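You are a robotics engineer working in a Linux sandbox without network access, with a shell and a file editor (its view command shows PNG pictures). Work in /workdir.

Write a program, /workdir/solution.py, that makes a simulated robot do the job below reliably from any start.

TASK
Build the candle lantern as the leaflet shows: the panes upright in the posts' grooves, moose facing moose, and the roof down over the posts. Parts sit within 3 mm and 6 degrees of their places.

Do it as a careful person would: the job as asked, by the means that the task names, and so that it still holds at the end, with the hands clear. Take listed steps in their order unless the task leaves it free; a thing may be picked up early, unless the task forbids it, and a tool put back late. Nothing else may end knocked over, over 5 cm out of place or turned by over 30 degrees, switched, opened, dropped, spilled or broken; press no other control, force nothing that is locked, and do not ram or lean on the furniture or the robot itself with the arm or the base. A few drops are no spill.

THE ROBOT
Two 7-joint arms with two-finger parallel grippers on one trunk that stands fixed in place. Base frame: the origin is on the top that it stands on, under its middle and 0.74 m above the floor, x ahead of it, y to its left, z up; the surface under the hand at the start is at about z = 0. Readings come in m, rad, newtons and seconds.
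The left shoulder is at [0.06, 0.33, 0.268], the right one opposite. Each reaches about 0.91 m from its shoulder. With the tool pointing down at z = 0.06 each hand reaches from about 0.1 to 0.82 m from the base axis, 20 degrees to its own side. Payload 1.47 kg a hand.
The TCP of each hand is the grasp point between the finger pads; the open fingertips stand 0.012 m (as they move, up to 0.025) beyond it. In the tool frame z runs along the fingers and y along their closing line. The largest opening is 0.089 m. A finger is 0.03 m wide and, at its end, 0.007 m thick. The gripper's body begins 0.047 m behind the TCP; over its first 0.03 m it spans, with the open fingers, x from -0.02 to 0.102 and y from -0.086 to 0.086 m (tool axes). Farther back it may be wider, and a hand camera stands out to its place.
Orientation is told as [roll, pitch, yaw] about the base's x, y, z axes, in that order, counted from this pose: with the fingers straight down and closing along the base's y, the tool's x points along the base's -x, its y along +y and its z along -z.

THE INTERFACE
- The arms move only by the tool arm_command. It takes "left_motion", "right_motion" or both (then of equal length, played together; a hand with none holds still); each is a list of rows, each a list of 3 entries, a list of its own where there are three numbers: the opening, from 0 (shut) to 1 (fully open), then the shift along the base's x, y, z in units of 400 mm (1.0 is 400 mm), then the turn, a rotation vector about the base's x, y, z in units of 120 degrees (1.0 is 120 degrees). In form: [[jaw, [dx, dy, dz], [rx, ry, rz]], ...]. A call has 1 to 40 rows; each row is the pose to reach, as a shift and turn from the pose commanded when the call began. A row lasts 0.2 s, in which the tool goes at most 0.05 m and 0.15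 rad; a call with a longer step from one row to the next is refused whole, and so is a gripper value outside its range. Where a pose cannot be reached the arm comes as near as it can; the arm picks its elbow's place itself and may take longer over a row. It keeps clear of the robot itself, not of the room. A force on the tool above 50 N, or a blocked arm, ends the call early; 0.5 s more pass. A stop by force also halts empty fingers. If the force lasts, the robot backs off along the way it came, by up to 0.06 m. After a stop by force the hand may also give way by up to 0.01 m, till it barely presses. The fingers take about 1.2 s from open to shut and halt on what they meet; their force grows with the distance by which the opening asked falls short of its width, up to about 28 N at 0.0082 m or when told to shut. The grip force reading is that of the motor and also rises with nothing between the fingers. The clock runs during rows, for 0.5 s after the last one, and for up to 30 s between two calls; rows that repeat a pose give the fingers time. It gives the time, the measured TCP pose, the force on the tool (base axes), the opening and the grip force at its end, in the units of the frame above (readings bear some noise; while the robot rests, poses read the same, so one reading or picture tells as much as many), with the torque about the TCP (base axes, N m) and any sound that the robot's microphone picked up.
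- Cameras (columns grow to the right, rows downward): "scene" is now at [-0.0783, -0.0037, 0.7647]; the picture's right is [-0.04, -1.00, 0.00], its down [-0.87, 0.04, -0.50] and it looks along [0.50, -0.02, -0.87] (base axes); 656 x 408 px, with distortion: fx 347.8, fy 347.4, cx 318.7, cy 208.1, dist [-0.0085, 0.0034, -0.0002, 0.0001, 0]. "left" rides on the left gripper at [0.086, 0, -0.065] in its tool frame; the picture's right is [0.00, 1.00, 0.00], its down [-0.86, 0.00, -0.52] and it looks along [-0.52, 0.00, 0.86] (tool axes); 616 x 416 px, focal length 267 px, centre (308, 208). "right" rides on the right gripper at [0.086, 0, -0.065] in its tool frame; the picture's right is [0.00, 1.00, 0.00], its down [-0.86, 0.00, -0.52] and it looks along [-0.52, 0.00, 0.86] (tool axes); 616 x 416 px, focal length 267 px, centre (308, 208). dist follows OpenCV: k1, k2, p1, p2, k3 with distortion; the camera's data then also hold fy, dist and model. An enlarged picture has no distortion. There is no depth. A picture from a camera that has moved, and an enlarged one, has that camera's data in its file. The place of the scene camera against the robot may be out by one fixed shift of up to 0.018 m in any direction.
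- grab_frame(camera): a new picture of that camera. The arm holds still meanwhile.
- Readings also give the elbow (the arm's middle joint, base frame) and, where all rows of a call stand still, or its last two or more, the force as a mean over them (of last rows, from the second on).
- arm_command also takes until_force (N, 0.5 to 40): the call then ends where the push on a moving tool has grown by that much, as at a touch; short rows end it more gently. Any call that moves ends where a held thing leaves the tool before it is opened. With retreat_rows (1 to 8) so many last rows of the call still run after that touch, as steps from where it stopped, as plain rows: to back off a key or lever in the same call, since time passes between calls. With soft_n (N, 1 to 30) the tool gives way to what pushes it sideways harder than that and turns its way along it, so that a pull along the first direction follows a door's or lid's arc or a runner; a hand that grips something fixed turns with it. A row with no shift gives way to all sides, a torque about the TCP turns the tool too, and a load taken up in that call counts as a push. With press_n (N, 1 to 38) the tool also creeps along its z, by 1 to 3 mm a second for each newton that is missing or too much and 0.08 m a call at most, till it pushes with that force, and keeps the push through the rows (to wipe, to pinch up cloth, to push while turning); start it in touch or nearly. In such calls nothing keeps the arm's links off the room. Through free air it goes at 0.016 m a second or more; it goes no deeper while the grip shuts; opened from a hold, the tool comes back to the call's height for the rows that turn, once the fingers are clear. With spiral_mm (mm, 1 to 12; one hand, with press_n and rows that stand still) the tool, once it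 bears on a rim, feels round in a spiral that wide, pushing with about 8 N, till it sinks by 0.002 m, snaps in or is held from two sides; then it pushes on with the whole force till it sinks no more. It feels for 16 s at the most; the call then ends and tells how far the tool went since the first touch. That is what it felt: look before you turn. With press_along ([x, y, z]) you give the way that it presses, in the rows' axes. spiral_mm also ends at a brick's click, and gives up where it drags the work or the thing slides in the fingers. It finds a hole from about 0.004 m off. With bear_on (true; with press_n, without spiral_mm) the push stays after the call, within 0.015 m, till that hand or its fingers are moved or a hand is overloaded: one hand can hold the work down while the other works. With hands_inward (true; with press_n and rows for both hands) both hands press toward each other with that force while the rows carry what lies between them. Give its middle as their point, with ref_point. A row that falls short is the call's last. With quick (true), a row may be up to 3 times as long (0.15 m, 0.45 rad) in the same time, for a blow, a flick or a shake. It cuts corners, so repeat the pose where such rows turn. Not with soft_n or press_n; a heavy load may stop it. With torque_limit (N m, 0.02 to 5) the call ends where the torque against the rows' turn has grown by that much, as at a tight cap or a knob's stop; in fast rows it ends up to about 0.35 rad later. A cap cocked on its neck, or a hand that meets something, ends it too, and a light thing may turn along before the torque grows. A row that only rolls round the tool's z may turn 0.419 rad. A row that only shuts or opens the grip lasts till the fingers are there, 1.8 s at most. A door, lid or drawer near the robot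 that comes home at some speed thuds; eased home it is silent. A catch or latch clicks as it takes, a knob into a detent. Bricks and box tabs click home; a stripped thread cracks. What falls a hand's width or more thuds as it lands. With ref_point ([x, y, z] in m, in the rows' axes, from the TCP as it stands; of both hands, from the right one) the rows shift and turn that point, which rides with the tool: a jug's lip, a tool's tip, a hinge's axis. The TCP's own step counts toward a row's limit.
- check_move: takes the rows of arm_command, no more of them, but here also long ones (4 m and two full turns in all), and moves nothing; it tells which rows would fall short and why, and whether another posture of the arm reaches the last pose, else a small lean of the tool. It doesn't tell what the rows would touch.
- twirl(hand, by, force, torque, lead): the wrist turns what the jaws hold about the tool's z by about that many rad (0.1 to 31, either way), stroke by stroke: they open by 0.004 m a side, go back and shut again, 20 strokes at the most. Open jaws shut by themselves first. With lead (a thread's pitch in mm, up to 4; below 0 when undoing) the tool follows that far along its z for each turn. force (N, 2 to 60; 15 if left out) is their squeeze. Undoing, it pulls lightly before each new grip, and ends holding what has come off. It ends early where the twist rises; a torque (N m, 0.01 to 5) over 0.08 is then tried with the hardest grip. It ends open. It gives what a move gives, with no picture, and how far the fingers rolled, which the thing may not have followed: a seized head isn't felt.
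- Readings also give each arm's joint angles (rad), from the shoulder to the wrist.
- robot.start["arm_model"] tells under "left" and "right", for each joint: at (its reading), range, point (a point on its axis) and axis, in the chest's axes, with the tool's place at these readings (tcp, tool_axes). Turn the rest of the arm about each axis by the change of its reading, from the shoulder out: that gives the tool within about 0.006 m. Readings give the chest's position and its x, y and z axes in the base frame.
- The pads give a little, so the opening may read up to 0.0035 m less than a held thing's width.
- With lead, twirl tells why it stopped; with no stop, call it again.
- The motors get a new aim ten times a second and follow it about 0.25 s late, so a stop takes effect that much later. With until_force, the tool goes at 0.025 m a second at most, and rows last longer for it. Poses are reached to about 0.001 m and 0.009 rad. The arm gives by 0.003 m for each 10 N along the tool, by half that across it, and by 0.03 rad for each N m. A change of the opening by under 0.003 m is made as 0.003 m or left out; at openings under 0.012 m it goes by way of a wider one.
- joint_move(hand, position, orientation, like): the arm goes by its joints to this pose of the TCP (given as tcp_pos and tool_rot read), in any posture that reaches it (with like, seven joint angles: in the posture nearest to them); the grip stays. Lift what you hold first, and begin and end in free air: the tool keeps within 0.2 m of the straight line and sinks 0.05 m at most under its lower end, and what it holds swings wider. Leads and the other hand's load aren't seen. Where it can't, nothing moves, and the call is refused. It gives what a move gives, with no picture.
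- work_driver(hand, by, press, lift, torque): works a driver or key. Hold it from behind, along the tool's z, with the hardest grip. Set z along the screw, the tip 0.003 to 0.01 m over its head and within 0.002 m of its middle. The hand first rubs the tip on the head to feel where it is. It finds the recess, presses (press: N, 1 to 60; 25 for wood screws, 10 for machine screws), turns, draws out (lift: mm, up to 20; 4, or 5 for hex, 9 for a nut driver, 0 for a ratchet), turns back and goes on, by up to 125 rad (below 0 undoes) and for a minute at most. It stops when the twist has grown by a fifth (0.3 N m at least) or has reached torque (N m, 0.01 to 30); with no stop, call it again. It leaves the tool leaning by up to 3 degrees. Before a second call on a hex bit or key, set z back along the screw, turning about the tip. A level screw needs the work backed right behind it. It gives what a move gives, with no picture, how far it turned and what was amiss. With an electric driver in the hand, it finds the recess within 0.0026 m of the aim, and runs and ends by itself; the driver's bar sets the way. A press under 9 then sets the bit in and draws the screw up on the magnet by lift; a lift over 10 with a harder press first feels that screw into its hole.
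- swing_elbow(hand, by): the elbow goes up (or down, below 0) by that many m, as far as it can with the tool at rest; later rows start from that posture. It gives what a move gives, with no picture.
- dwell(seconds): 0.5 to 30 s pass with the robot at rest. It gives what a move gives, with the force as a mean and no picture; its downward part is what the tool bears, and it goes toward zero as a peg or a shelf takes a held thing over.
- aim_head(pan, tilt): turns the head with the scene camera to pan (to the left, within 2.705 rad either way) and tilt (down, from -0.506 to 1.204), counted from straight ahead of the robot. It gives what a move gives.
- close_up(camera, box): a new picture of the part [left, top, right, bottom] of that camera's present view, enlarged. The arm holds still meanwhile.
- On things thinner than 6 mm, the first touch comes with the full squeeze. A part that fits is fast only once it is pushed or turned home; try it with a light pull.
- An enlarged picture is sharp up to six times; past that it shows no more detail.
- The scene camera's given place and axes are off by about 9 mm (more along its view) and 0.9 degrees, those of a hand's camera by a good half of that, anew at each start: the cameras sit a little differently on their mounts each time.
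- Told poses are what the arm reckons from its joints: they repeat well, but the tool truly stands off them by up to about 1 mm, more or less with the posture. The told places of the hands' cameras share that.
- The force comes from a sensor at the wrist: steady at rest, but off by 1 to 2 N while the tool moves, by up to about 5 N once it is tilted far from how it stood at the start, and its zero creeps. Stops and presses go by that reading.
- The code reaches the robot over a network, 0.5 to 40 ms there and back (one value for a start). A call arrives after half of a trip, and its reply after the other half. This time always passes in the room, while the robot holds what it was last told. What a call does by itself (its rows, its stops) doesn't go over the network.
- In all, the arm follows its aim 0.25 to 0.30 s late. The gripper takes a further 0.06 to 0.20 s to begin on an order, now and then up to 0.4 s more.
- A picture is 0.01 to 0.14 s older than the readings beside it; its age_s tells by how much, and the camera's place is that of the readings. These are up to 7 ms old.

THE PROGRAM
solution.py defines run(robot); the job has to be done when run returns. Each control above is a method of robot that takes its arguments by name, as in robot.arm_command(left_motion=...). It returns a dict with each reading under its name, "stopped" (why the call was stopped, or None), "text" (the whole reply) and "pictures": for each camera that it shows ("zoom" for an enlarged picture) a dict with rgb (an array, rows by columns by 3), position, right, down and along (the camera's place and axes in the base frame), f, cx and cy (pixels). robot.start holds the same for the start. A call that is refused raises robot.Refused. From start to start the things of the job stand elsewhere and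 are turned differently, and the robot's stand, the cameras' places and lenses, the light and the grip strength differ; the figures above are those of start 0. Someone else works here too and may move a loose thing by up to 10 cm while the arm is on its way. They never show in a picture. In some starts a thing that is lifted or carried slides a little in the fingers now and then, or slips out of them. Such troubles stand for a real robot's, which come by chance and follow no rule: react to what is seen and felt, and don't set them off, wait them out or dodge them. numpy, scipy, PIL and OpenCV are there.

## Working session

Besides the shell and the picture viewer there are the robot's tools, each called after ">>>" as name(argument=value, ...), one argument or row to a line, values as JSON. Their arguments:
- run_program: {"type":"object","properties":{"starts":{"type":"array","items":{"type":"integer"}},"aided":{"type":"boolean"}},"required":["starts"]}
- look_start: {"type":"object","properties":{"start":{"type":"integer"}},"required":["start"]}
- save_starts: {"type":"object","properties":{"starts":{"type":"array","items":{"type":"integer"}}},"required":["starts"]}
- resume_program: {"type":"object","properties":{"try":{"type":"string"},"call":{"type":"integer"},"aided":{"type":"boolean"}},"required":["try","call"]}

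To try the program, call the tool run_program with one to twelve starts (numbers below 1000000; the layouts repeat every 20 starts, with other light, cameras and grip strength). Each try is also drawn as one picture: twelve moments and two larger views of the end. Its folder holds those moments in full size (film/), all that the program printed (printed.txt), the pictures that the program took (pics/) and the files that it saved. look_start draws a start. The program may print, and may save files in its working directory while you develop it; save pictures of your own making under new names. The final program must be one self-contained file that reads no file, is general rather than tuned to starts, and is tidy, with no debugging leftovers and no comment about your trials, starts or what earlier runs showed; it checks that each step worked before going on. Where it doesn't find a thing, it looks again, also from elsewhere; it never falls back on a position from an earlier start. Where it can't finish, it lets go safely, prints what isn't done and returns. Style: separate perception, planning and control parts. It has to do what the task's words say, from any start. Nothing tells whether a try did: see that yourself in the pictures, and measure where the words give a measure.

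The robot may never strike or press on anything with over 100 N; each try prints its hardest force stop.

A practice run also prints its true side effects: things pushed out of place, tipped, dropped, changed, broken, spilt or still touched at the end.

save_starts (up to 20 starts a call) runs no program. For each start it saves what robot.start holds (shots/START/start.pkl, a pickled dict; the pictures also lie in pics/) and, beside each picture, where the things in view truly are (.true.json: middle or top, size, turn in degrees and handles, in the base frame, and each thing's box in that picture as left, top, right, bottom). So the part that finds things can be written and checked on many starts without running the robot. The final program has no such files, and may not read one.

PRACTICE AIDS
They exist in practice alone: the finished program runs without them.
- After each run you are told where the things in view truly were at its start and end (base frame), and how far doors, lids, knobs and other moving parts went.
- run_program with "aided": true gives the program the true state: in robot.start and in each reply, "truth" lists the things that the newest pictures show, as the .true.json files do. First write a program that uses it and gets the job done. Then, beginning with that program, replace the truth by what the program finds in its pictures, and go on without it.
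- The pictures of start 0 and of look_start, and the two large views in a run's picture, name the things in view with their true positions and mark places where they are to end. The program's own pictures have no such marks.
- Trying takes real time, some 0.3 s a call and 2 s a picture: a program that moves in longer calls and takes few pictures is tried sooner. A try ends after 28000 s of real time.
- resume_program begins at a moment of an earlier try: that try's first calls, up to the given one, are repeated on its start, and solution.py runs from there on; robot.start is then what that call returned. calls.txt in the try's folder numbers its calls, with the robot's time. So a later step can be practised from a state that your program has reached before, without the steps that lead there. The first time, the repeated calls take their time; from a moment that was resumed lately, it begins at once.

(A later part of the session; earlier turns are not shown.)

```bash
cd /workdir && grep -vE "fit v|errors|check" runs/025_start7/log.txt | sed -n '/INJECTED\|SEARCH/,$p' | sed -E 's/^ *[0-9]+ //; s/ +/ /g; s/\[ /[/g; s/STOP stopped in (row [0-9]+).*asked.*/TOUCH \1/; s/r\[-?0\. -?0\.\]//g; s/ t[0-9.]+ / /' | cut -c1-190 | head -120
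```

```text
c56 SEARCH candle
c57 INSPECT right candle 
c59 r 15 [419.3 -112.6 195.2] [0.002, 0.002, -2.597] F [0.3, 0.3, 0.2] w 0.0888 e0.54 
c62 r 9 [392.6 -98.2 195.2] [0.001, 0.002, -1.548] F [0.1, -0.3, 0.4] w 0.0888 e0.55 
c63 hunt 1 s0.66 [380.35 -124.62 76.84] lean 144
c63 INSPECT right patch of the bench 
c65 r 9 [406. -107.6 195.4] [-0.004, -0.002, -2.569] F [0.3, 0.0, 0.2] w 0.0888 e0.54 
c68 r 9 [406.7 -137.8 194.6] [-0.006, 0.0, 2.663] F [0.3, 0.3, 0.1] w 0.0888 e0.51 
c69 hunt 3 s0.65 [405.5 -120.58 19.65] lean 87
c69 searched False True [405.5 -120.58 19.65] lean 87
c69 TRUTH search pillar candle [406. -120. 18.] tilt 90 yaw 42.0 | err [-0.5 -0.58 1.65] lean 87
c69 TAKE 
c70 plan 10.13 right SIDE w0.036 [394.9 -109.5 24.9] y-46.1 r[-42. -41.]
c70 INSPECT right candle 
c72 r 23 [363.9 -76.8 195. ] [0.002, 0.002, -0.808] F [0.0, 0.0, -0.3] w 0.058 e0.56 
c74 plan 10.43 right SIDE w0.036 [414.3 -129.8 26.3] y-48.4 r[-45. -40.]
c76 r 9 [414.3 -129.6 81.3] [0.0, -0.059, -0.848] F [0.2, 0.1, 0.2] w 0.058 e0.56 
c76 TRUTH side pillar candle [406. -120. 18.] tilt 90 yaw 42.0 | err [-1.42 1.09 1.23] lean 87
c77 r 10 g4 [414.7 -129.3 31.9] [0.0, -0.059, -0.848] F [0.0, 0.0, 0.1] w 0.058 e0.54 
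c78 r 13 g3 [414.5 -130.1 22.4] [0.0, -0.059, -0.848] F [0.3, 0.2, 0.3] w 0.058 e0.54 TOUCH row 12
c79 r 1 [413.9 -130.1 25.2] [0.0, -0.059, -0.85] F [0.2, 0.4, 0.1] w 0.058 e0.54 
c80 r 2 [413.9 -129.8 25.5] [0.0, -0.059, -0.843] F [0.2, 0.3, 0.4] w 0.0356 e0.54 
c81 r 5 [413.8 -130.2 49.9] [0.0, -0.059, -0.843] F [0.2, 0.0, -0.2] w 0.0356 e0.55 
c82 r 12 [413.5 -129.8 225.4] [0.0, -0.059, -0.845] F [0.4, 0.2, -0.5] w 0.0356 e0.56 
c83 TRUE in hand pillar candle [-13.39 0.15 -6.62] tilt 90 yaw 90
c83 LAY_DOWN right 
c84 plan 0.13 right PUSH/LAY [493.5 -319.9 25.5] y180.0 r[0. 13.]
c86 r 26 [493.3 -320. 69.9] [0.002, -0.017, -3.138] F [0.5, 0.2, -0.4] w 0.0356 e0.54 
c87 r 18 g3 [493.9 -319.6 26.1] [0.002, -0.017, -3.138] F [0.1, 0.5, 0.3] w 0.0356 e0.52 TOUCH row 17
c87 LET_GO right 
c88 r 2 [493.9 -319.6 26.1] [0.002, -0.017, -3.138] F [0.2, 0.2, 0.0] w 0.0585 e0.52 
c89 r 4 [492.5 -319.4 65.8] [0.002, -0.017, -3.138] F [0.2, 0.2, 0.0] w 0.0585 e0.54 
c89 TAKE_STOCK
c91 r 17 [239.3 -539.9 400.4] [-0.004, 0.002, -2.202] F [0.3, 0.3, 0.3] w 0.0585 e0.54 
c92 FETCH 
c92 TAKE 
c93 plan 6.59 right SIDE w0.036 [522.5 -320.1 24.1] y179.7 
c93 INSPECT right candle 
c95 r 13 [563.2 -322.3 193.3] [0.0, 0.075, 3.126] F [-26.6, -1.8, 4.8] w 0.0585 e0.55 
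c97 plan 8.84 right SIDE w0.060 [509.5 -321.7 41.5] y-89.5 r[-1. 74.]
c99 r 18 [518.3 -319.1 97.8] [-0.079, -0.071, -1.55] F [0.2, 0.2, 0.3] w 0.0888 e0.53 
c99 TRUTH side pillar candle [508. -322. 18.] tilt 90 yaw -90.0 | err [-0.27 0.32 -0.38] lean 94
c100 r 11 g4 [509. -322.3 47.6] [-0.072, -0.003, -1.564] F [0.4, 0.4, 0.2] w 0.0888 e0.52 
c101 r 15 g3 [508.7 -322.1 32.8] [-0.072, -0.003, -1.564] F [0.3, 0.4, 0.2] w 0.0888 e0.51 
c102 r 2 [508.7 -322.1 32.9] [-0.072, -0.004, -1.558] F [0.3, 0.4, 0.3] w 0.0613 e0.51 
c103 r 5 [508.2 -321.9 57.6] [-0.072, -0.004, -1.558] F [0.2, 0.2, -0.4] w 0.0613 e0.52 
c104 r 12 [508.7 -322.6 224.9] [-0.072, -0.003, -1.56] F [0.4, 0.0, -0.4] w 0.0613 e0.56 
c105 TRUE in hand pillar candle [-0.65 0.38 -14.91] tilt 90 yaw -1
c105 LAY_DOWN right 
c106 plan 0.71 right PUSH/LAY [458.4 -312.4 34.7] y180.0 r[-0. -72.]
c108 r 20 [458.4 -312. 80.2] [0.0, 0.072, -3.136] F [0.6, 0.3, 0.1] w 0.0613 e0.53 
c109 r 18 g3 [458.1 -312.8 34.6] [0.0, 0.072, -3.136] F [0.0, 0.5, 0.5] w 0.0613 e0.52 TOUCH row 17
c109 LET_GO right 
c110 r 2 [458.1 -312.8 34.6] [0.0, 0.072, -3.136] F [0.1, 0.2, 0.4] w 0.0888 e0.52 
c111 r 4 [457.7 -312.9 74.5] [0.0, 0.073, -3.137] F [0.1, 0.4, -0.1] w 0.0888 e0.53 
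c111 TAKE_STOCK
c113 r 16 [239.9 -540.1 399.8] [0.002, 0.004, -2.204] F [0.5, 0.4, 0.4] w 0.0888 e0.53 
c114 FETCH 
c114 TAKE 
c115 plan 6.92 right SIDE w0.036 [460.2 -297.1 24.9] y-90.6 r[-71. 1.]
c115 INSPECT right candle 
c117 r 12 [460.7 -252.4 195.3] [0.002, -0.002, -1.583] F [0.2, 0.1, -0.2] w 0.058 e0.56 
c119 plan 6.60 right SIDE w0.036 [459.4 -328. 24.7] y90.2 r[-1. -0.]
c121 r 32 [459.7 -327.7 79.5] [0.002, 0.0, 1.571] F [0.5, 0.6, 0.5] w 0.058 e0.50 
c121 TRUTH side pillar candle [460. -313. 18.] tilt 90 yaw -180.0 | err [-0.65 -0. 0.54] lean 90
c122 r 10 g4 [459.3 -328.2 30.5] [0.0, 0.002, 1.571] F [0.0, 0.4, 0.2] w 0.058 e0.49 
c123 r 13 g3 [459.9 -328.6 21.8] [0.0, 0.002, 1.571] F [0.4, -0.3, 1.2] w 0.058 e0.49 TOUCH row 11
c124 r 1 [459.5 -327.9 23.6] [0.0, 0.002, 1.573] F [0.3, 0.4, 0.3] w 0.058 e0.49 
c125 r 2 [459.3 -327.9 24.6] [0.0, 0.002, 1.573] F [0.3, 0.5, 1.7] w 0.0356 e0.49 
c126 r 5 [459.2 -328.2 49.5] [0.0, 0.002, 1.573] F [0.2, -0.1, -0.2] w 0.0356 e0.50 
c127 r 12 [459.4 -328.2 225.1] [0.0, 0.002, 1.573] F [0.2, 0.2, -0.3] w 0.0356 e0.51 
c128 TRUE in hand pillar candle [15.21 -0.63 -7.07] tilt 90 yaw 90
c128 HAND_OVER right 
c130 r 21 [239.6 -540.1 399.7] [-0.004, 0.0, -2.202] F [0.4, -0.1, -0.3] w 0.0353 e0.54 
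c131 joint_move None
c132 r 4 [343.7 195.2 290.3] [-0.276, -1.517, 0.846] F [0.2, 0.1, 0.1] w 0.0353 e0.56 
c132 TAKE 
c132 SETBACK no way to reach the candle
c132 TAKE_STOCK
c133 r 2 [344.7 194.2 350.8] [-0.258, -1.517, 0.827] F [0.2, 0.5, -0.4] w 0.0353 e0.56 
c134 joint_move None
c135 TRUE in hand pillar candle [15. -0.16 -6.8 ] tilt 90 yaw 90
c135 STOW right
c135 LAY_DOWN right 
c136 plan 0.26 right PUSH/LAY [522.7 -319.8 26.7] y180.0 r[-0. -48.]
c138 r 19 [522.4 -319.9 71.8] [0.007, 0.047, -3.136] F [0.1, 0.2, -0.5] w 0.0353 e0.54 
c139 r 18 g3 [523.1 -319.7 26.5] [0.007, 0.045, -3.134] F [0.0, 0.3, 0.7] w 0.0353 e0.53 TOUCH row 18
c139 LET_GO right 
c140 r 2 [523.1 -319.7 26.4] [0.007, 0.045, -3.134] F [0.1, 0.3, 0.2] w 0.058 e0.53 
c141 r 4 [522.6 -319.5 66.9] [-0.004, 0.047, -3.137] F [0.2, 0.0, 0.0] w 0.058 e0.54 
c141 FETCH 
c141 TAKE 
c142 plan 6.57 right SIDE w0.036 [522.5 -320.4 24. ] y179.1 
c142 INSPECT right candle 
c144 r 7 [560.4 -320.6 191.6] [-0.004, 0.044, 3.126] F [-21.5, 0.0, -0.3] w 0.058 e0.55 
c146 plan 7.27 right SIDE w0.036 [524.3 -320.6 22. ] y-179.4 r[-1. 81.]
c148 r 10 [530.7 -321.3 79.9] [-0.003, -0.12, -3.138] F [0.2, 0.5, 0.5] w 0.058 e0.53 
c148 TRUTH side pillar candle [509. -321. 18.] tilt 90 yaw -90.0 | err [-0.12 0.26 -0.89] lean 85
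c149 r 11 g4 [524.5 -319.9 27.9] [0.002, -0.085, -3.131] F [0.4, 0.4, 0.2] w 0.058 e0.52 
c150 r 13 g3 [525. -321.1 22.6] [0.002, -0.084, -3.131] F [0.3, 0.3, 0.4] w 0.058 e0.52 TOUCH row 8
c151 r 1 [524.7 -321.2 24.9] [0.002, -0.084, -3.131] F [0.3, 0.3, 0.2] w 0.058 e0.52 
c152 r 2 [524.9 -320.6 25.9] [0.0, -0.084, -3.129] F [0.0, 0.7, 1.1] w 0.0356 e0.52 
c153 r 5 [524.8 -320.4 50.2] [0.002, -0.082, -3.131] F [-0.2, 0.2, -0.4] w 0.0356 e0.53 
c154 r 12 [524.2 -320.7 224.6] [0.002, -0.084, -3.131] F [-0.2, 0.2, -0.5] w 0.0356 e0.56 
c155 TRUE in hand pillar candle [15.51 0.11 -8.93] tilt 90 yaw 90
c155 HAND_OVER right 
c157 r 12 [240.8 -539.4 399.7] [0.004, -0.002, -2.203] F [0.3, 0.4, -0.4] w 0.0356 e0.51 
c158 joint_move None
c159 r 5 [340.8 193.5 289.1] [2.676, -1.536, -2.11] F [0.0, 0.2, -0.3] w 0.0356 e0.55 
c159 TAKE 
c159 SETBACK no way to reach the candle
c159 TAKE_STOCK
c160 r 2 [341.3 194.1 349.4] [2.674, -1.534, -2.108] F [0.2, 0.4, -0.7] w 0.0356 e0.56 
c161 joint_move None
c162 TRUE in hand pillar candle [15.97 0.08 -9.33] tilt 95 yaw 88
c162 STOW right
c162 LAY_DOWN right 
c163 plan 0.20 right PUSH/LAY [525.3 -320.1 28.3] y180.0 r[0. 32.]
c165 r 19 [526.3 -320.3 73.8] [-0.002, -0.03, 3.138] F [0.5, 0.2, 0.2] w 0.0356 e0.54 
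c166 r 18 g3 [526.6 -319.7 28.1] [-0.002, -0.03, 3.138] F [0.4, 0.3, 0.3] w 0.0356 e0.53 TOUCH row 18
```

View /workdir/runs/025_start7/film.png

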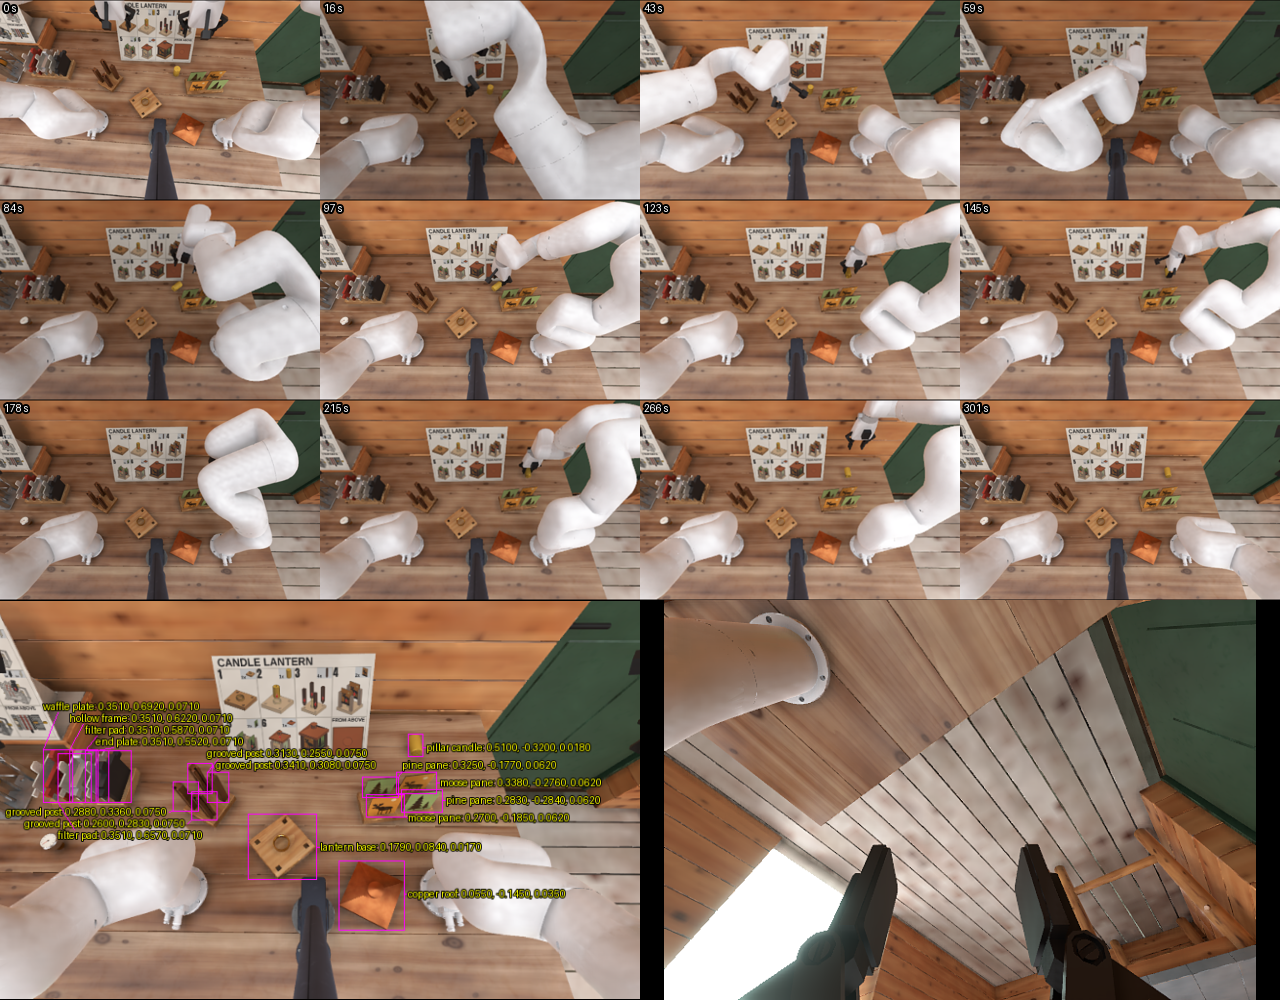

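```bash
cd /workdir && grep -l "slipped out" runs/*/printed.txt | while read f; do d=$(dirname $f); echo $d $(grep -h "slipped out" $f | head -2); done; echo; for s in 3 4; do echo == $s; grep -vE "fit v|errors" runs/025_start$s/log.txt | sed -n '/SEARCH/,$p' | sed -E 's/^ *[0-9]+ //; s/ +/ /g; s/\[ /[/g; s/STOP stopped in (row [0-9]+).*asked.*/TOUCH \1/; s/r\[-?0\. -?0\.\]//g; s/ t[0-9.]+ / /' | cut -c1-200 > /tmp/l$s.txt; done; head -24 /tmp/l3.txt; grep -n -B22 -A6 "55 N" /tmp/l4.txt | head -60
```

```text
runs/014_start26 setback: the pine pane slipped out of the fingers
runs/014_start27 setback: the pine pane slipped out of the fingers
runs/019_start49 Setback: the candle slipped out of the fingers
runs/021_start80 Setback: the roof slipped out of the fingers
runs/024_start3 Setback: the candle slipped out of the fingers

== 3
== 4
c126 SEARCH candle
c127 hunt 1 s0.70 [181.76 373.7 107.99] lean 34
c127 INSPECT left patch of the bench 
c129 l 11 [257.8 400.9 194.2] [-0.001, -0.007, -2.793] F [-0.4, -0.4, 0.1] w 0.0887 e0.40 
c132 l 9 [243.2 322.6 195. ] [-0.005, -0.002, 2.439] F [0.1, -0.3, 0.3] w 0.0887 e0.36 
c133 hunt 3 s0.53 [218.99 405.56 18.15] lean 91
c133 searched False True [218.99 405.56 18.15] lean 91
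c133 TRUTH search pillar candle [219. 406. 18.] tilt 90 yaw -176.0 | err [-0.01 -0.44 0.15] lean 91
c133 TAKE 
c134 check left hand would fall short: (row 4: joint 4 at its end (1 is at the shoulder); short by 0.012 m and 0.0 rad; another posture of the arm reaches the last pose)
c135 check left hand would fall short: (row 4: joint 4 at its end (1 is at the shoulder); short by 0.012 m and 0.0 rad; another posture of the arm reaches the last pose)
c137 l 10 [239.9 539.8 400.6] [0.0, 0.002, 2.199] F [0.2, -0.8, -0.1] w 0.0887 e0.39 
c138 check right hand would fall short: (row 7: the arm is stretched; short by 0.082 m and 0.314 rad; no clear posture reaches the last pose from here; it does with the tool turned by [0.524, 0.052, 0
c139 check right hand would fall short: (row 7: the arm is stretched; short by 0.082 m and 0.314 rad; no clear posture reaches the last pose from here; it does with the tool turned by [0.524, 0.052, 0
c140 check left hand would fall short: (row 3: the arm would meet the robot's body; short by 0.007 m and 0.0 rad; another posture of the arm reaches the last pose)
c141 check left hand would fall short: (row 3: the arm would meet the robot's body; short by 0.007 m and 0.0 rad; another posture of the arm reaches the last pose)
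c142 check right hand would fall short: (row 7: the arm is stretched; short by 0.082 m and 0.314 rad; no clear posture reaches the last pose from here; it does with the tool turned by [0.524, 0.052, 0
c143 check right hand would fall short: (row 7: the arm is stretched; short by 0.082 m and 0.314 rad; no clear posture reaches the last pose from here; it does with the tool turned by [0.524, 0.052, 0
c144 check left hand would fall short: (row 10: the arm would meet the robot's body; short by 0.046 m and 0.0 rad; another posture of the arm reaches the last pose)
c146 check left hand would fall short: (row 4: the arm would meet the robot's body; short by 0.046 m and 0.0 rad; another posture of the arm reaches the last pose)
c147 check left hand would fall short: (row 10: the arm would meet the robot's body; short by 0.12 m and 0.0 rad; another posture of the arm reaches the last pose)
c149 check left hand would fall short: (row 4: the arm would meet the robot's body; short by 0.12 m and 0.0 rad; another posture of the arm reaches the last pose)
c149 SETBACK no way to reach the candle
c149 TAKE_STOCK
324-c350 FETCH 
325-c350 SEARCH pine pane
326-c351 INSPECT right pine pane 
327-c353 r 11 [308.1 -267.5 194.8] [-0.002, 0.003, -0.939] F [0.3, -0.3, 0.5] w 0.0888 e0.44 
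328-c356 r 34 [313.4 -319.4 195. ] [0.0, 0.001, 1.15] F [0.3, -0.2, 0.5] w 0.0888 e0.52 
329-c357 hunt 1 s1.01 [449.88 -293.74 15.7 ] lean 88
330-c357 INSPECT right patch of the bench 
331-c359 r 17 [479.6 -290.6 195. ] [0.004, 0.004, -3.049] F [0.1, -0.5, 0.3] w 0.0888 e0.56 
332-c362 r 9 [467.3 -318.6 195.5] [-0.002, 0.0, 2.182] F [0.6, -0.2, 0.3] w 0.0888 e0.56 
333-c363 hunt 3 s1.53 [444.44 -287.75 27.05] lean 90
334-c363 searched False True [444.44 -287.75 27.05] lean 90
335-c363 TRUTH search pine pane [445. -288. 26.] tilt 90 yaw -90.0 | err [-0.56 0.25 1.05] lean 90
336-c363 TAKE 
337-c364 plan 11.76 right SIDE w0.081 [395.9 -287. 43.5] y179.1 r[-5. -343.]
338-c364 INSPECT right pine pane 
339-c366 r 8 [418.6 -287.5 194.8] [0.0, 0.0, 3.126] F [0.1, -0.6, 0.9] w 0.0237 e0.56 
340-c368 plan 11.83 right SIDE w0.081 [395. -287.7 41.5] y179.4 r[-4. -333.]
341-c370 r 8 [395.7 -287.8 96.4] [-0.005, 0.342, 3.128] F [0.8, -0.7, 0.5] w 0.0888 e0.56 
342-c370 TRUTH side pine pane [445. -288. 26.] tilt 90 yaw -90.0 | err [-1.58 -0.21 -1.52] lean 91
343-c371 r 10 g4 [395.2 -288. 47.8] [-0.005, 0.342, 3.128] F [0.2, -0.3, 0.4] w 0.0888 e0.56 
344-c372 r 14 g3 [395.3 -287.5 40.1] [-0.003, 0.342, 3.128] F [0.2, -0.1, 2.8] w 0.0891 e0.56 TOUCH row 10
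345-c373 r 1 [395. -287.2 42.6] [-0.003, 0.344, 3.129] F [0.6, -0.7, 0.6] w 0.0888 e0.56 
346:c374 r 2 [399.4 -286.4 52.1] [0.0, 0.347, 3.128] F [3.2, -2.2, 4.7] w 0.0288 e0.56 STOP stopped in row 2 (right hand): the force on the tool passed its limit at 55 N (the readings are from after the s
347:c374 SETBACK the right arm was stopped: stopped in row 2 (right hand): the force on the tool passed its limit at 55 N (the readings are from after the stop); the commanded pose is now the measured one
348-c374 TAKE_STOCK
349-c376 r 17 [238. -539.3 400.7] [-0.003, 0.004, -2.195] F [-0.2, -0.7, 0.2] w 0.0 e0.45 
350-c377 FETCH 
351-c377 SEARCH pine pane
352-c378 INSPECT right pine pane 
353-c380 r 11 [308.3 -267.4 194.7] [0.002, -0.004, -0.939] F [0.0, -0.9, 0.2] w 0.0885 e0.45 
```

```bash
cd /workdir && cat dev/t15.py; ls runs/025_start1 | head -30; grep -vE "fit v|errors" runs/025_start5/log.txt | sed -n '/SEARCH post/,$p' | sed -E 's/^ *[0-9]+ //; s/ +/ /g; s/\[ /[/g; s/STOP stopped in (row [0-9]+).*asked.*/TOUCH \1/; s/r\[-?0\. -?0\.\]//g; s/ t[0-9.]+ / /' | cut -c1-200 | grep -E "plan|SETBACK|TRUTH|searched|PUSH|TOUCH" | head -30
```

```text
exec(open('dev/common.py').read())
from multiprocessing import Pool
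import os
def one(f):
    D=pickle.load(open(f,'rb')); views=[vw(d) for d in D['views']]; shape=SH[D['name']]; t=D['truth']
    if not t or (t['tilt']<5 and shape is not CANDLE): return None
    c=f[:-4]+'.T'
    things=[Thing(SH[n],T) for n,T in D['known'] if n in SH]
    if not os.path.exists(c): pickle.dump(Hunt(views,shape,things[1:]).best()[1],open(c,'wb'))
    T=pickle.load(open(c,'rb')); b=Bench(); b.fixtures=[]; b.base=[x for x in things if x.shape is BASE][0]
    b.racks=[x for x in things if x.shape in (POST_RACK,PANE_RACK,MAST,NEIGHBOUR,LEAFLET)]
    p=Thing(shape,T); p.fallen=True
    b.parts=[x for x in things if x not in b.racks and x is not b.base and lean_of(x.pose)<.01]+[p]
    seats=PANE_SEATS if shape in PANES else POST_SEATS if shape is PLAIN_POST else [CANDLE_SEAT]
    def best():
        top=min([99]+[q.cost for s in SHOULDERS for q in plans_for(b,p,seats,s)]); side=min([99]+[q.cost for s in SHOULDERS for q in side_plans(b,p,seats,s)]); return min(top,side)
    a=best(); b.parts=[x for x in b.parts if x.shape is not shape or x is p]; c=best() if a>50 else a
    t0=time.time(); ps=sorted(pushing_plans(b,p,list(SHOULDERS)),key=lambda q:q.cost) if c>50 else []
    if c>50: print(f,len(ps),'t%.1f'%(time.time()-t0),[(q.side,round(q.cost,1),q.hands[0][:3,3].round(3),(q.hands[1]-q.hands[0])[:2,3].round(2),round(lean_of(q.hands[0]),1)) for q in ps[:1]])
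    return '%s %s tilt %d z%.0f  %.1f  alone %.1f'%(f[5:-4],shape.name,t['tilt'],t['centre'][2]*1e3,a,c),a,c
if __name__=='__main__':
    R=[r for r in Pool(2).map(one,sorted(glob.glob('runs/02[23]*/drop*.pkl'))) if r]
    for r in R:
        if r[1]>50: print(r[0])
    print(len(R),np.sort([r[1] for r in R]).round())
calls.txt
end.pkl
film
film.png
hunt063.pkl
hunt069.pkl
log.txt
pics
printed.txt
solution.py
v000.png
v000_1.pkl
v000_2.pkl
v000_3.pkl
v001.png
v001_1.pkl
v002.png
v002_1.pkl
v002_2.pkl
v002_3.pkl
v003.png
v003_1.pkl
v003_2.pkl
v004.png
v004_1.pkl
v004_2.pkl
v005.png
v005_1.pkl
v005_2.pkl
v006.png
c365 searched False True [455.8 160.49 21.16] lean 96
c365 TRUTH search grooved post [458. 161. 19.] tilt 98 yaw 139.0 | err [-2.2 -0.51 2.16] lean 96
c366 plan 0.08 left [326.4 221.7 122. ] y-169.9  [349.9 92.1 120. ] y-178.2 
c370 plan 0.12 left [328. 222. 122.] y-170.2  [444.8 3. 120. ] y-178.2 
c377 plan 0.10 left [444.6 3. 119.8] y-178.2 r[-0. 3.]
c384 l 9 g6 [443.9 2.3 119.7] [0.001, -0.002, -3.11] F [0.4, 0.0, 0.7] w 0.02 e0.54 TOUCH row 9
c395 plan 13.28 right PUSH/LAY [387.1 106.2 51.7] y-42.1 r[-321. -356.] [435.3 159.6 51.7] y-42.1 r[-321. -356.]
c402 plan 13.77 right PUSH/LAY [390.8 106.1 51.7] y-40.9 r[-314. -362.] [437.9 160.5 51.7] y-40.9 r[-314. -362.]
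c404 PUSH_CLEAR right 
c422 searched False True [460.2 164.08 11.01] lean 90
c422 TRUTH search grooved post [461. 164. 10.] tilt 90 yaw 138.0 | err [-0.8 0.08 1.01] lean 90
c422 SETBACK no way to reach the post
c425 SETBACK no way to reach the post
c426 SETBACK no way to reach the post
c427 SETBACK no way to reach the post
c428 SETBACK no way to reach the post
c429 SETBACK no way to reach the post
c430 SETBACK no way to reach the post
c431 SETBACK no way to reach the post
```

```bash
cd /workdir && for r in 014_start26 014_start27 019_start49 021_start80 024_start3; do echo == $r; ./ctx $r 'left the tool|slipped' 5 1 | cut -c1-160; cat runs/$r/printed.txt | head -8; done
```

```text
== 014_start26
c253 r 12 g6 [434. -201.6 106.1] [0.0, 0.003, 1.215] F [-0.2, 0.3, 0.2] w 0.0241 
c254 fit v57 pine pane s0.79 n126 [434. -201.8 6. ] y69.6 r[-17. -46.] d [-0. 0.3 0. ] [-0. -0. 0.]
c255 r 2 [434.3 -201.5 106.1] [-0.003, 0.003, 1.216] F [0.7, -0.2, 0.1] w 0.0029 
c256 r 5 [433.7 -201.8 130.8] [0.0, 0.004, 1.215] F [0.0, 0.1, -0.5] w 0.0029 
c256 INSERT right 
c258 r 17 [433.7 -201.7 265.3] [-0.003, 0.002, 1.215] F [-0.2, 0.3, -0.1] w 0.0 STOP stopped in row 5 (right hand): the held thing left the tool; the commanded 
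c258 SETBACK the pine pane slipped out of the fingers
setback: the pine pane slipped out of the fingers
setback: the pine pane is not where it was seen
setback: the pine pane is not where it was seen
real 434s, 282 calls
== 014_start27
c219 r 11 g6 [324.8 -179.1 105.9] [-0.004, 0.0, -1.442] F [-0.2, 0.0, 0.3] w 0.024 
c220 fit v49 pine pane s0.79 n126 [326.3 -178.8 6.1] y97.5 r[5. -38.] d [0. -1.1 -0. ] [0. -0. 1.]
c221 r 2 [325. -179.1 105.9] [0.0, 0.0, -1.442] F [0.7, 0.3, 0.3] w 0.0028 
c222 r 5 [324.4 -178.2 131.3] [-0.002, 0.0, -1.442] F [0.1, 0.2, -0.2] w 0.0028 
c222 INSERT right 
c224 r 14 [324.3 -179.1 264.9] [0.0, 0.0, -1.442] F [-0.1, -0.2, 0.1] w 0.0 STOP stopped in row 5 (right hand): the held thing left the tool; the commanded pose
c224 SETBACK the pine pane slipped out of the fingers
setback: the pine pane slipped out of the fingers
setback: the pine pane is not where it was seen
setback: the fingers missed the pine pane
real 388s, 252 calls
== 019_start49
c65 r 5 [482.7 -90.3 77. ] [-0.003, 0.002, -0.789] F [0.0, -0.2, -0.3] w 0.0356 
c65 FIT right 
c65 CHOOSE 
c66 plan 1.40 right [482.7 -90.3 77. ] y-45.2 r[-1. 4.] [358. 60.8 73.9] y-142.3 r[1. -2.]
c66 INSERT right 
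c68 r 25 [479.8 -87.4 215.3] [0.003, 0.0, -0.815] F [-0.2, -0.1, 0.4] w 0.0 STOP stopped in row 6 (right hand): the held thing left the tool; the commanded pose
c68 TEXT heard: thud
Setback: the candle is not between the fingers
Setback: the candle slipped out of the fingers
Setback: the candle is lost
Setback: the candle is lost
Not done: candle, post, post, post, post, moose pane, moose pane, pine pane, pine pane, roof
real 85s, 73 calls
== 021_start80
c325 r 5 [231. -232.8 90.7] [-0.002, -0.351, -1.731] F [0.4, 0.5, -2.8] w 0.0375 
c325 FIT right 
c325 CHOOSE 
c326 plan 1.45 right [231. -232.8 90.7] y-99.2 r[-339. 57.] [343.7 -7.3 190.9] y-102.6 r[-336. 75.]
c326 INSERT right 
c328 r 13 [230.3 -232.7 243.6] [0.0, -0.346, -1.73] F [0.6, 0.8, -0.9] w 0.0053 STOP stopped in row 6 (right hand): the held thing left the tool; the commanded 
c328 SETBACK the roof slipped out of the fingers
Setback: the roof slipped out of the fingers
Setback: the roof is lost
Setback: the roof is lost
Setback: the roof is lost
Not done: roof
real 599s, 334 calls
== 024_start3
c117 l 15 [223.2 360. 107.6] [0.003, -0.354, 3.14] F [-0.2, 0.3, 0.5] w 0.058 
c118 l 12 g6 [223.5 360.7 52. ] [0.003, -0.353, 3.14] F [0.1, -0.5, -0.1] w 0.058 
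c119 fit v14 candle s0.96 n232 [222.9 360.7 0. ] y-0.1  d [-0.6 0.3 0. ] [0. 0. -2.]
c120 l 2 [223.4 360.6 52.1] [0.003, -0.351, 3.14] F [0.2, -0.7, 0.4] w 0.036 
c121 l 5 [223.6 360.5 77.7] [0.003, -0.351, 3.14] F [0.3, -0.2, -0.7] w 0.036 
c122 l 4 [223.6 357.4 212.5] [0.003, -0.351, 3.14] F [0.1, -0.3, -0.2] w 0.0032 STOP stopped in row 4 (left hand): the held thing left the tool; the commanded p
c122 TEXT heard: thud
Setback: the candle slipped out of the fingers
  search: candle fallen [217. 306.  18.] lean 90
Setback: the part has to be taken anew
Setback: INJECTED drop of post
  search: post standing [343. 260.  74.] lean 0
Setback: INJECTED drop of moose pane
  search: moose pane fallen [ 379. -219.   67.] lean 32
Setback: the right arm finds no way
```

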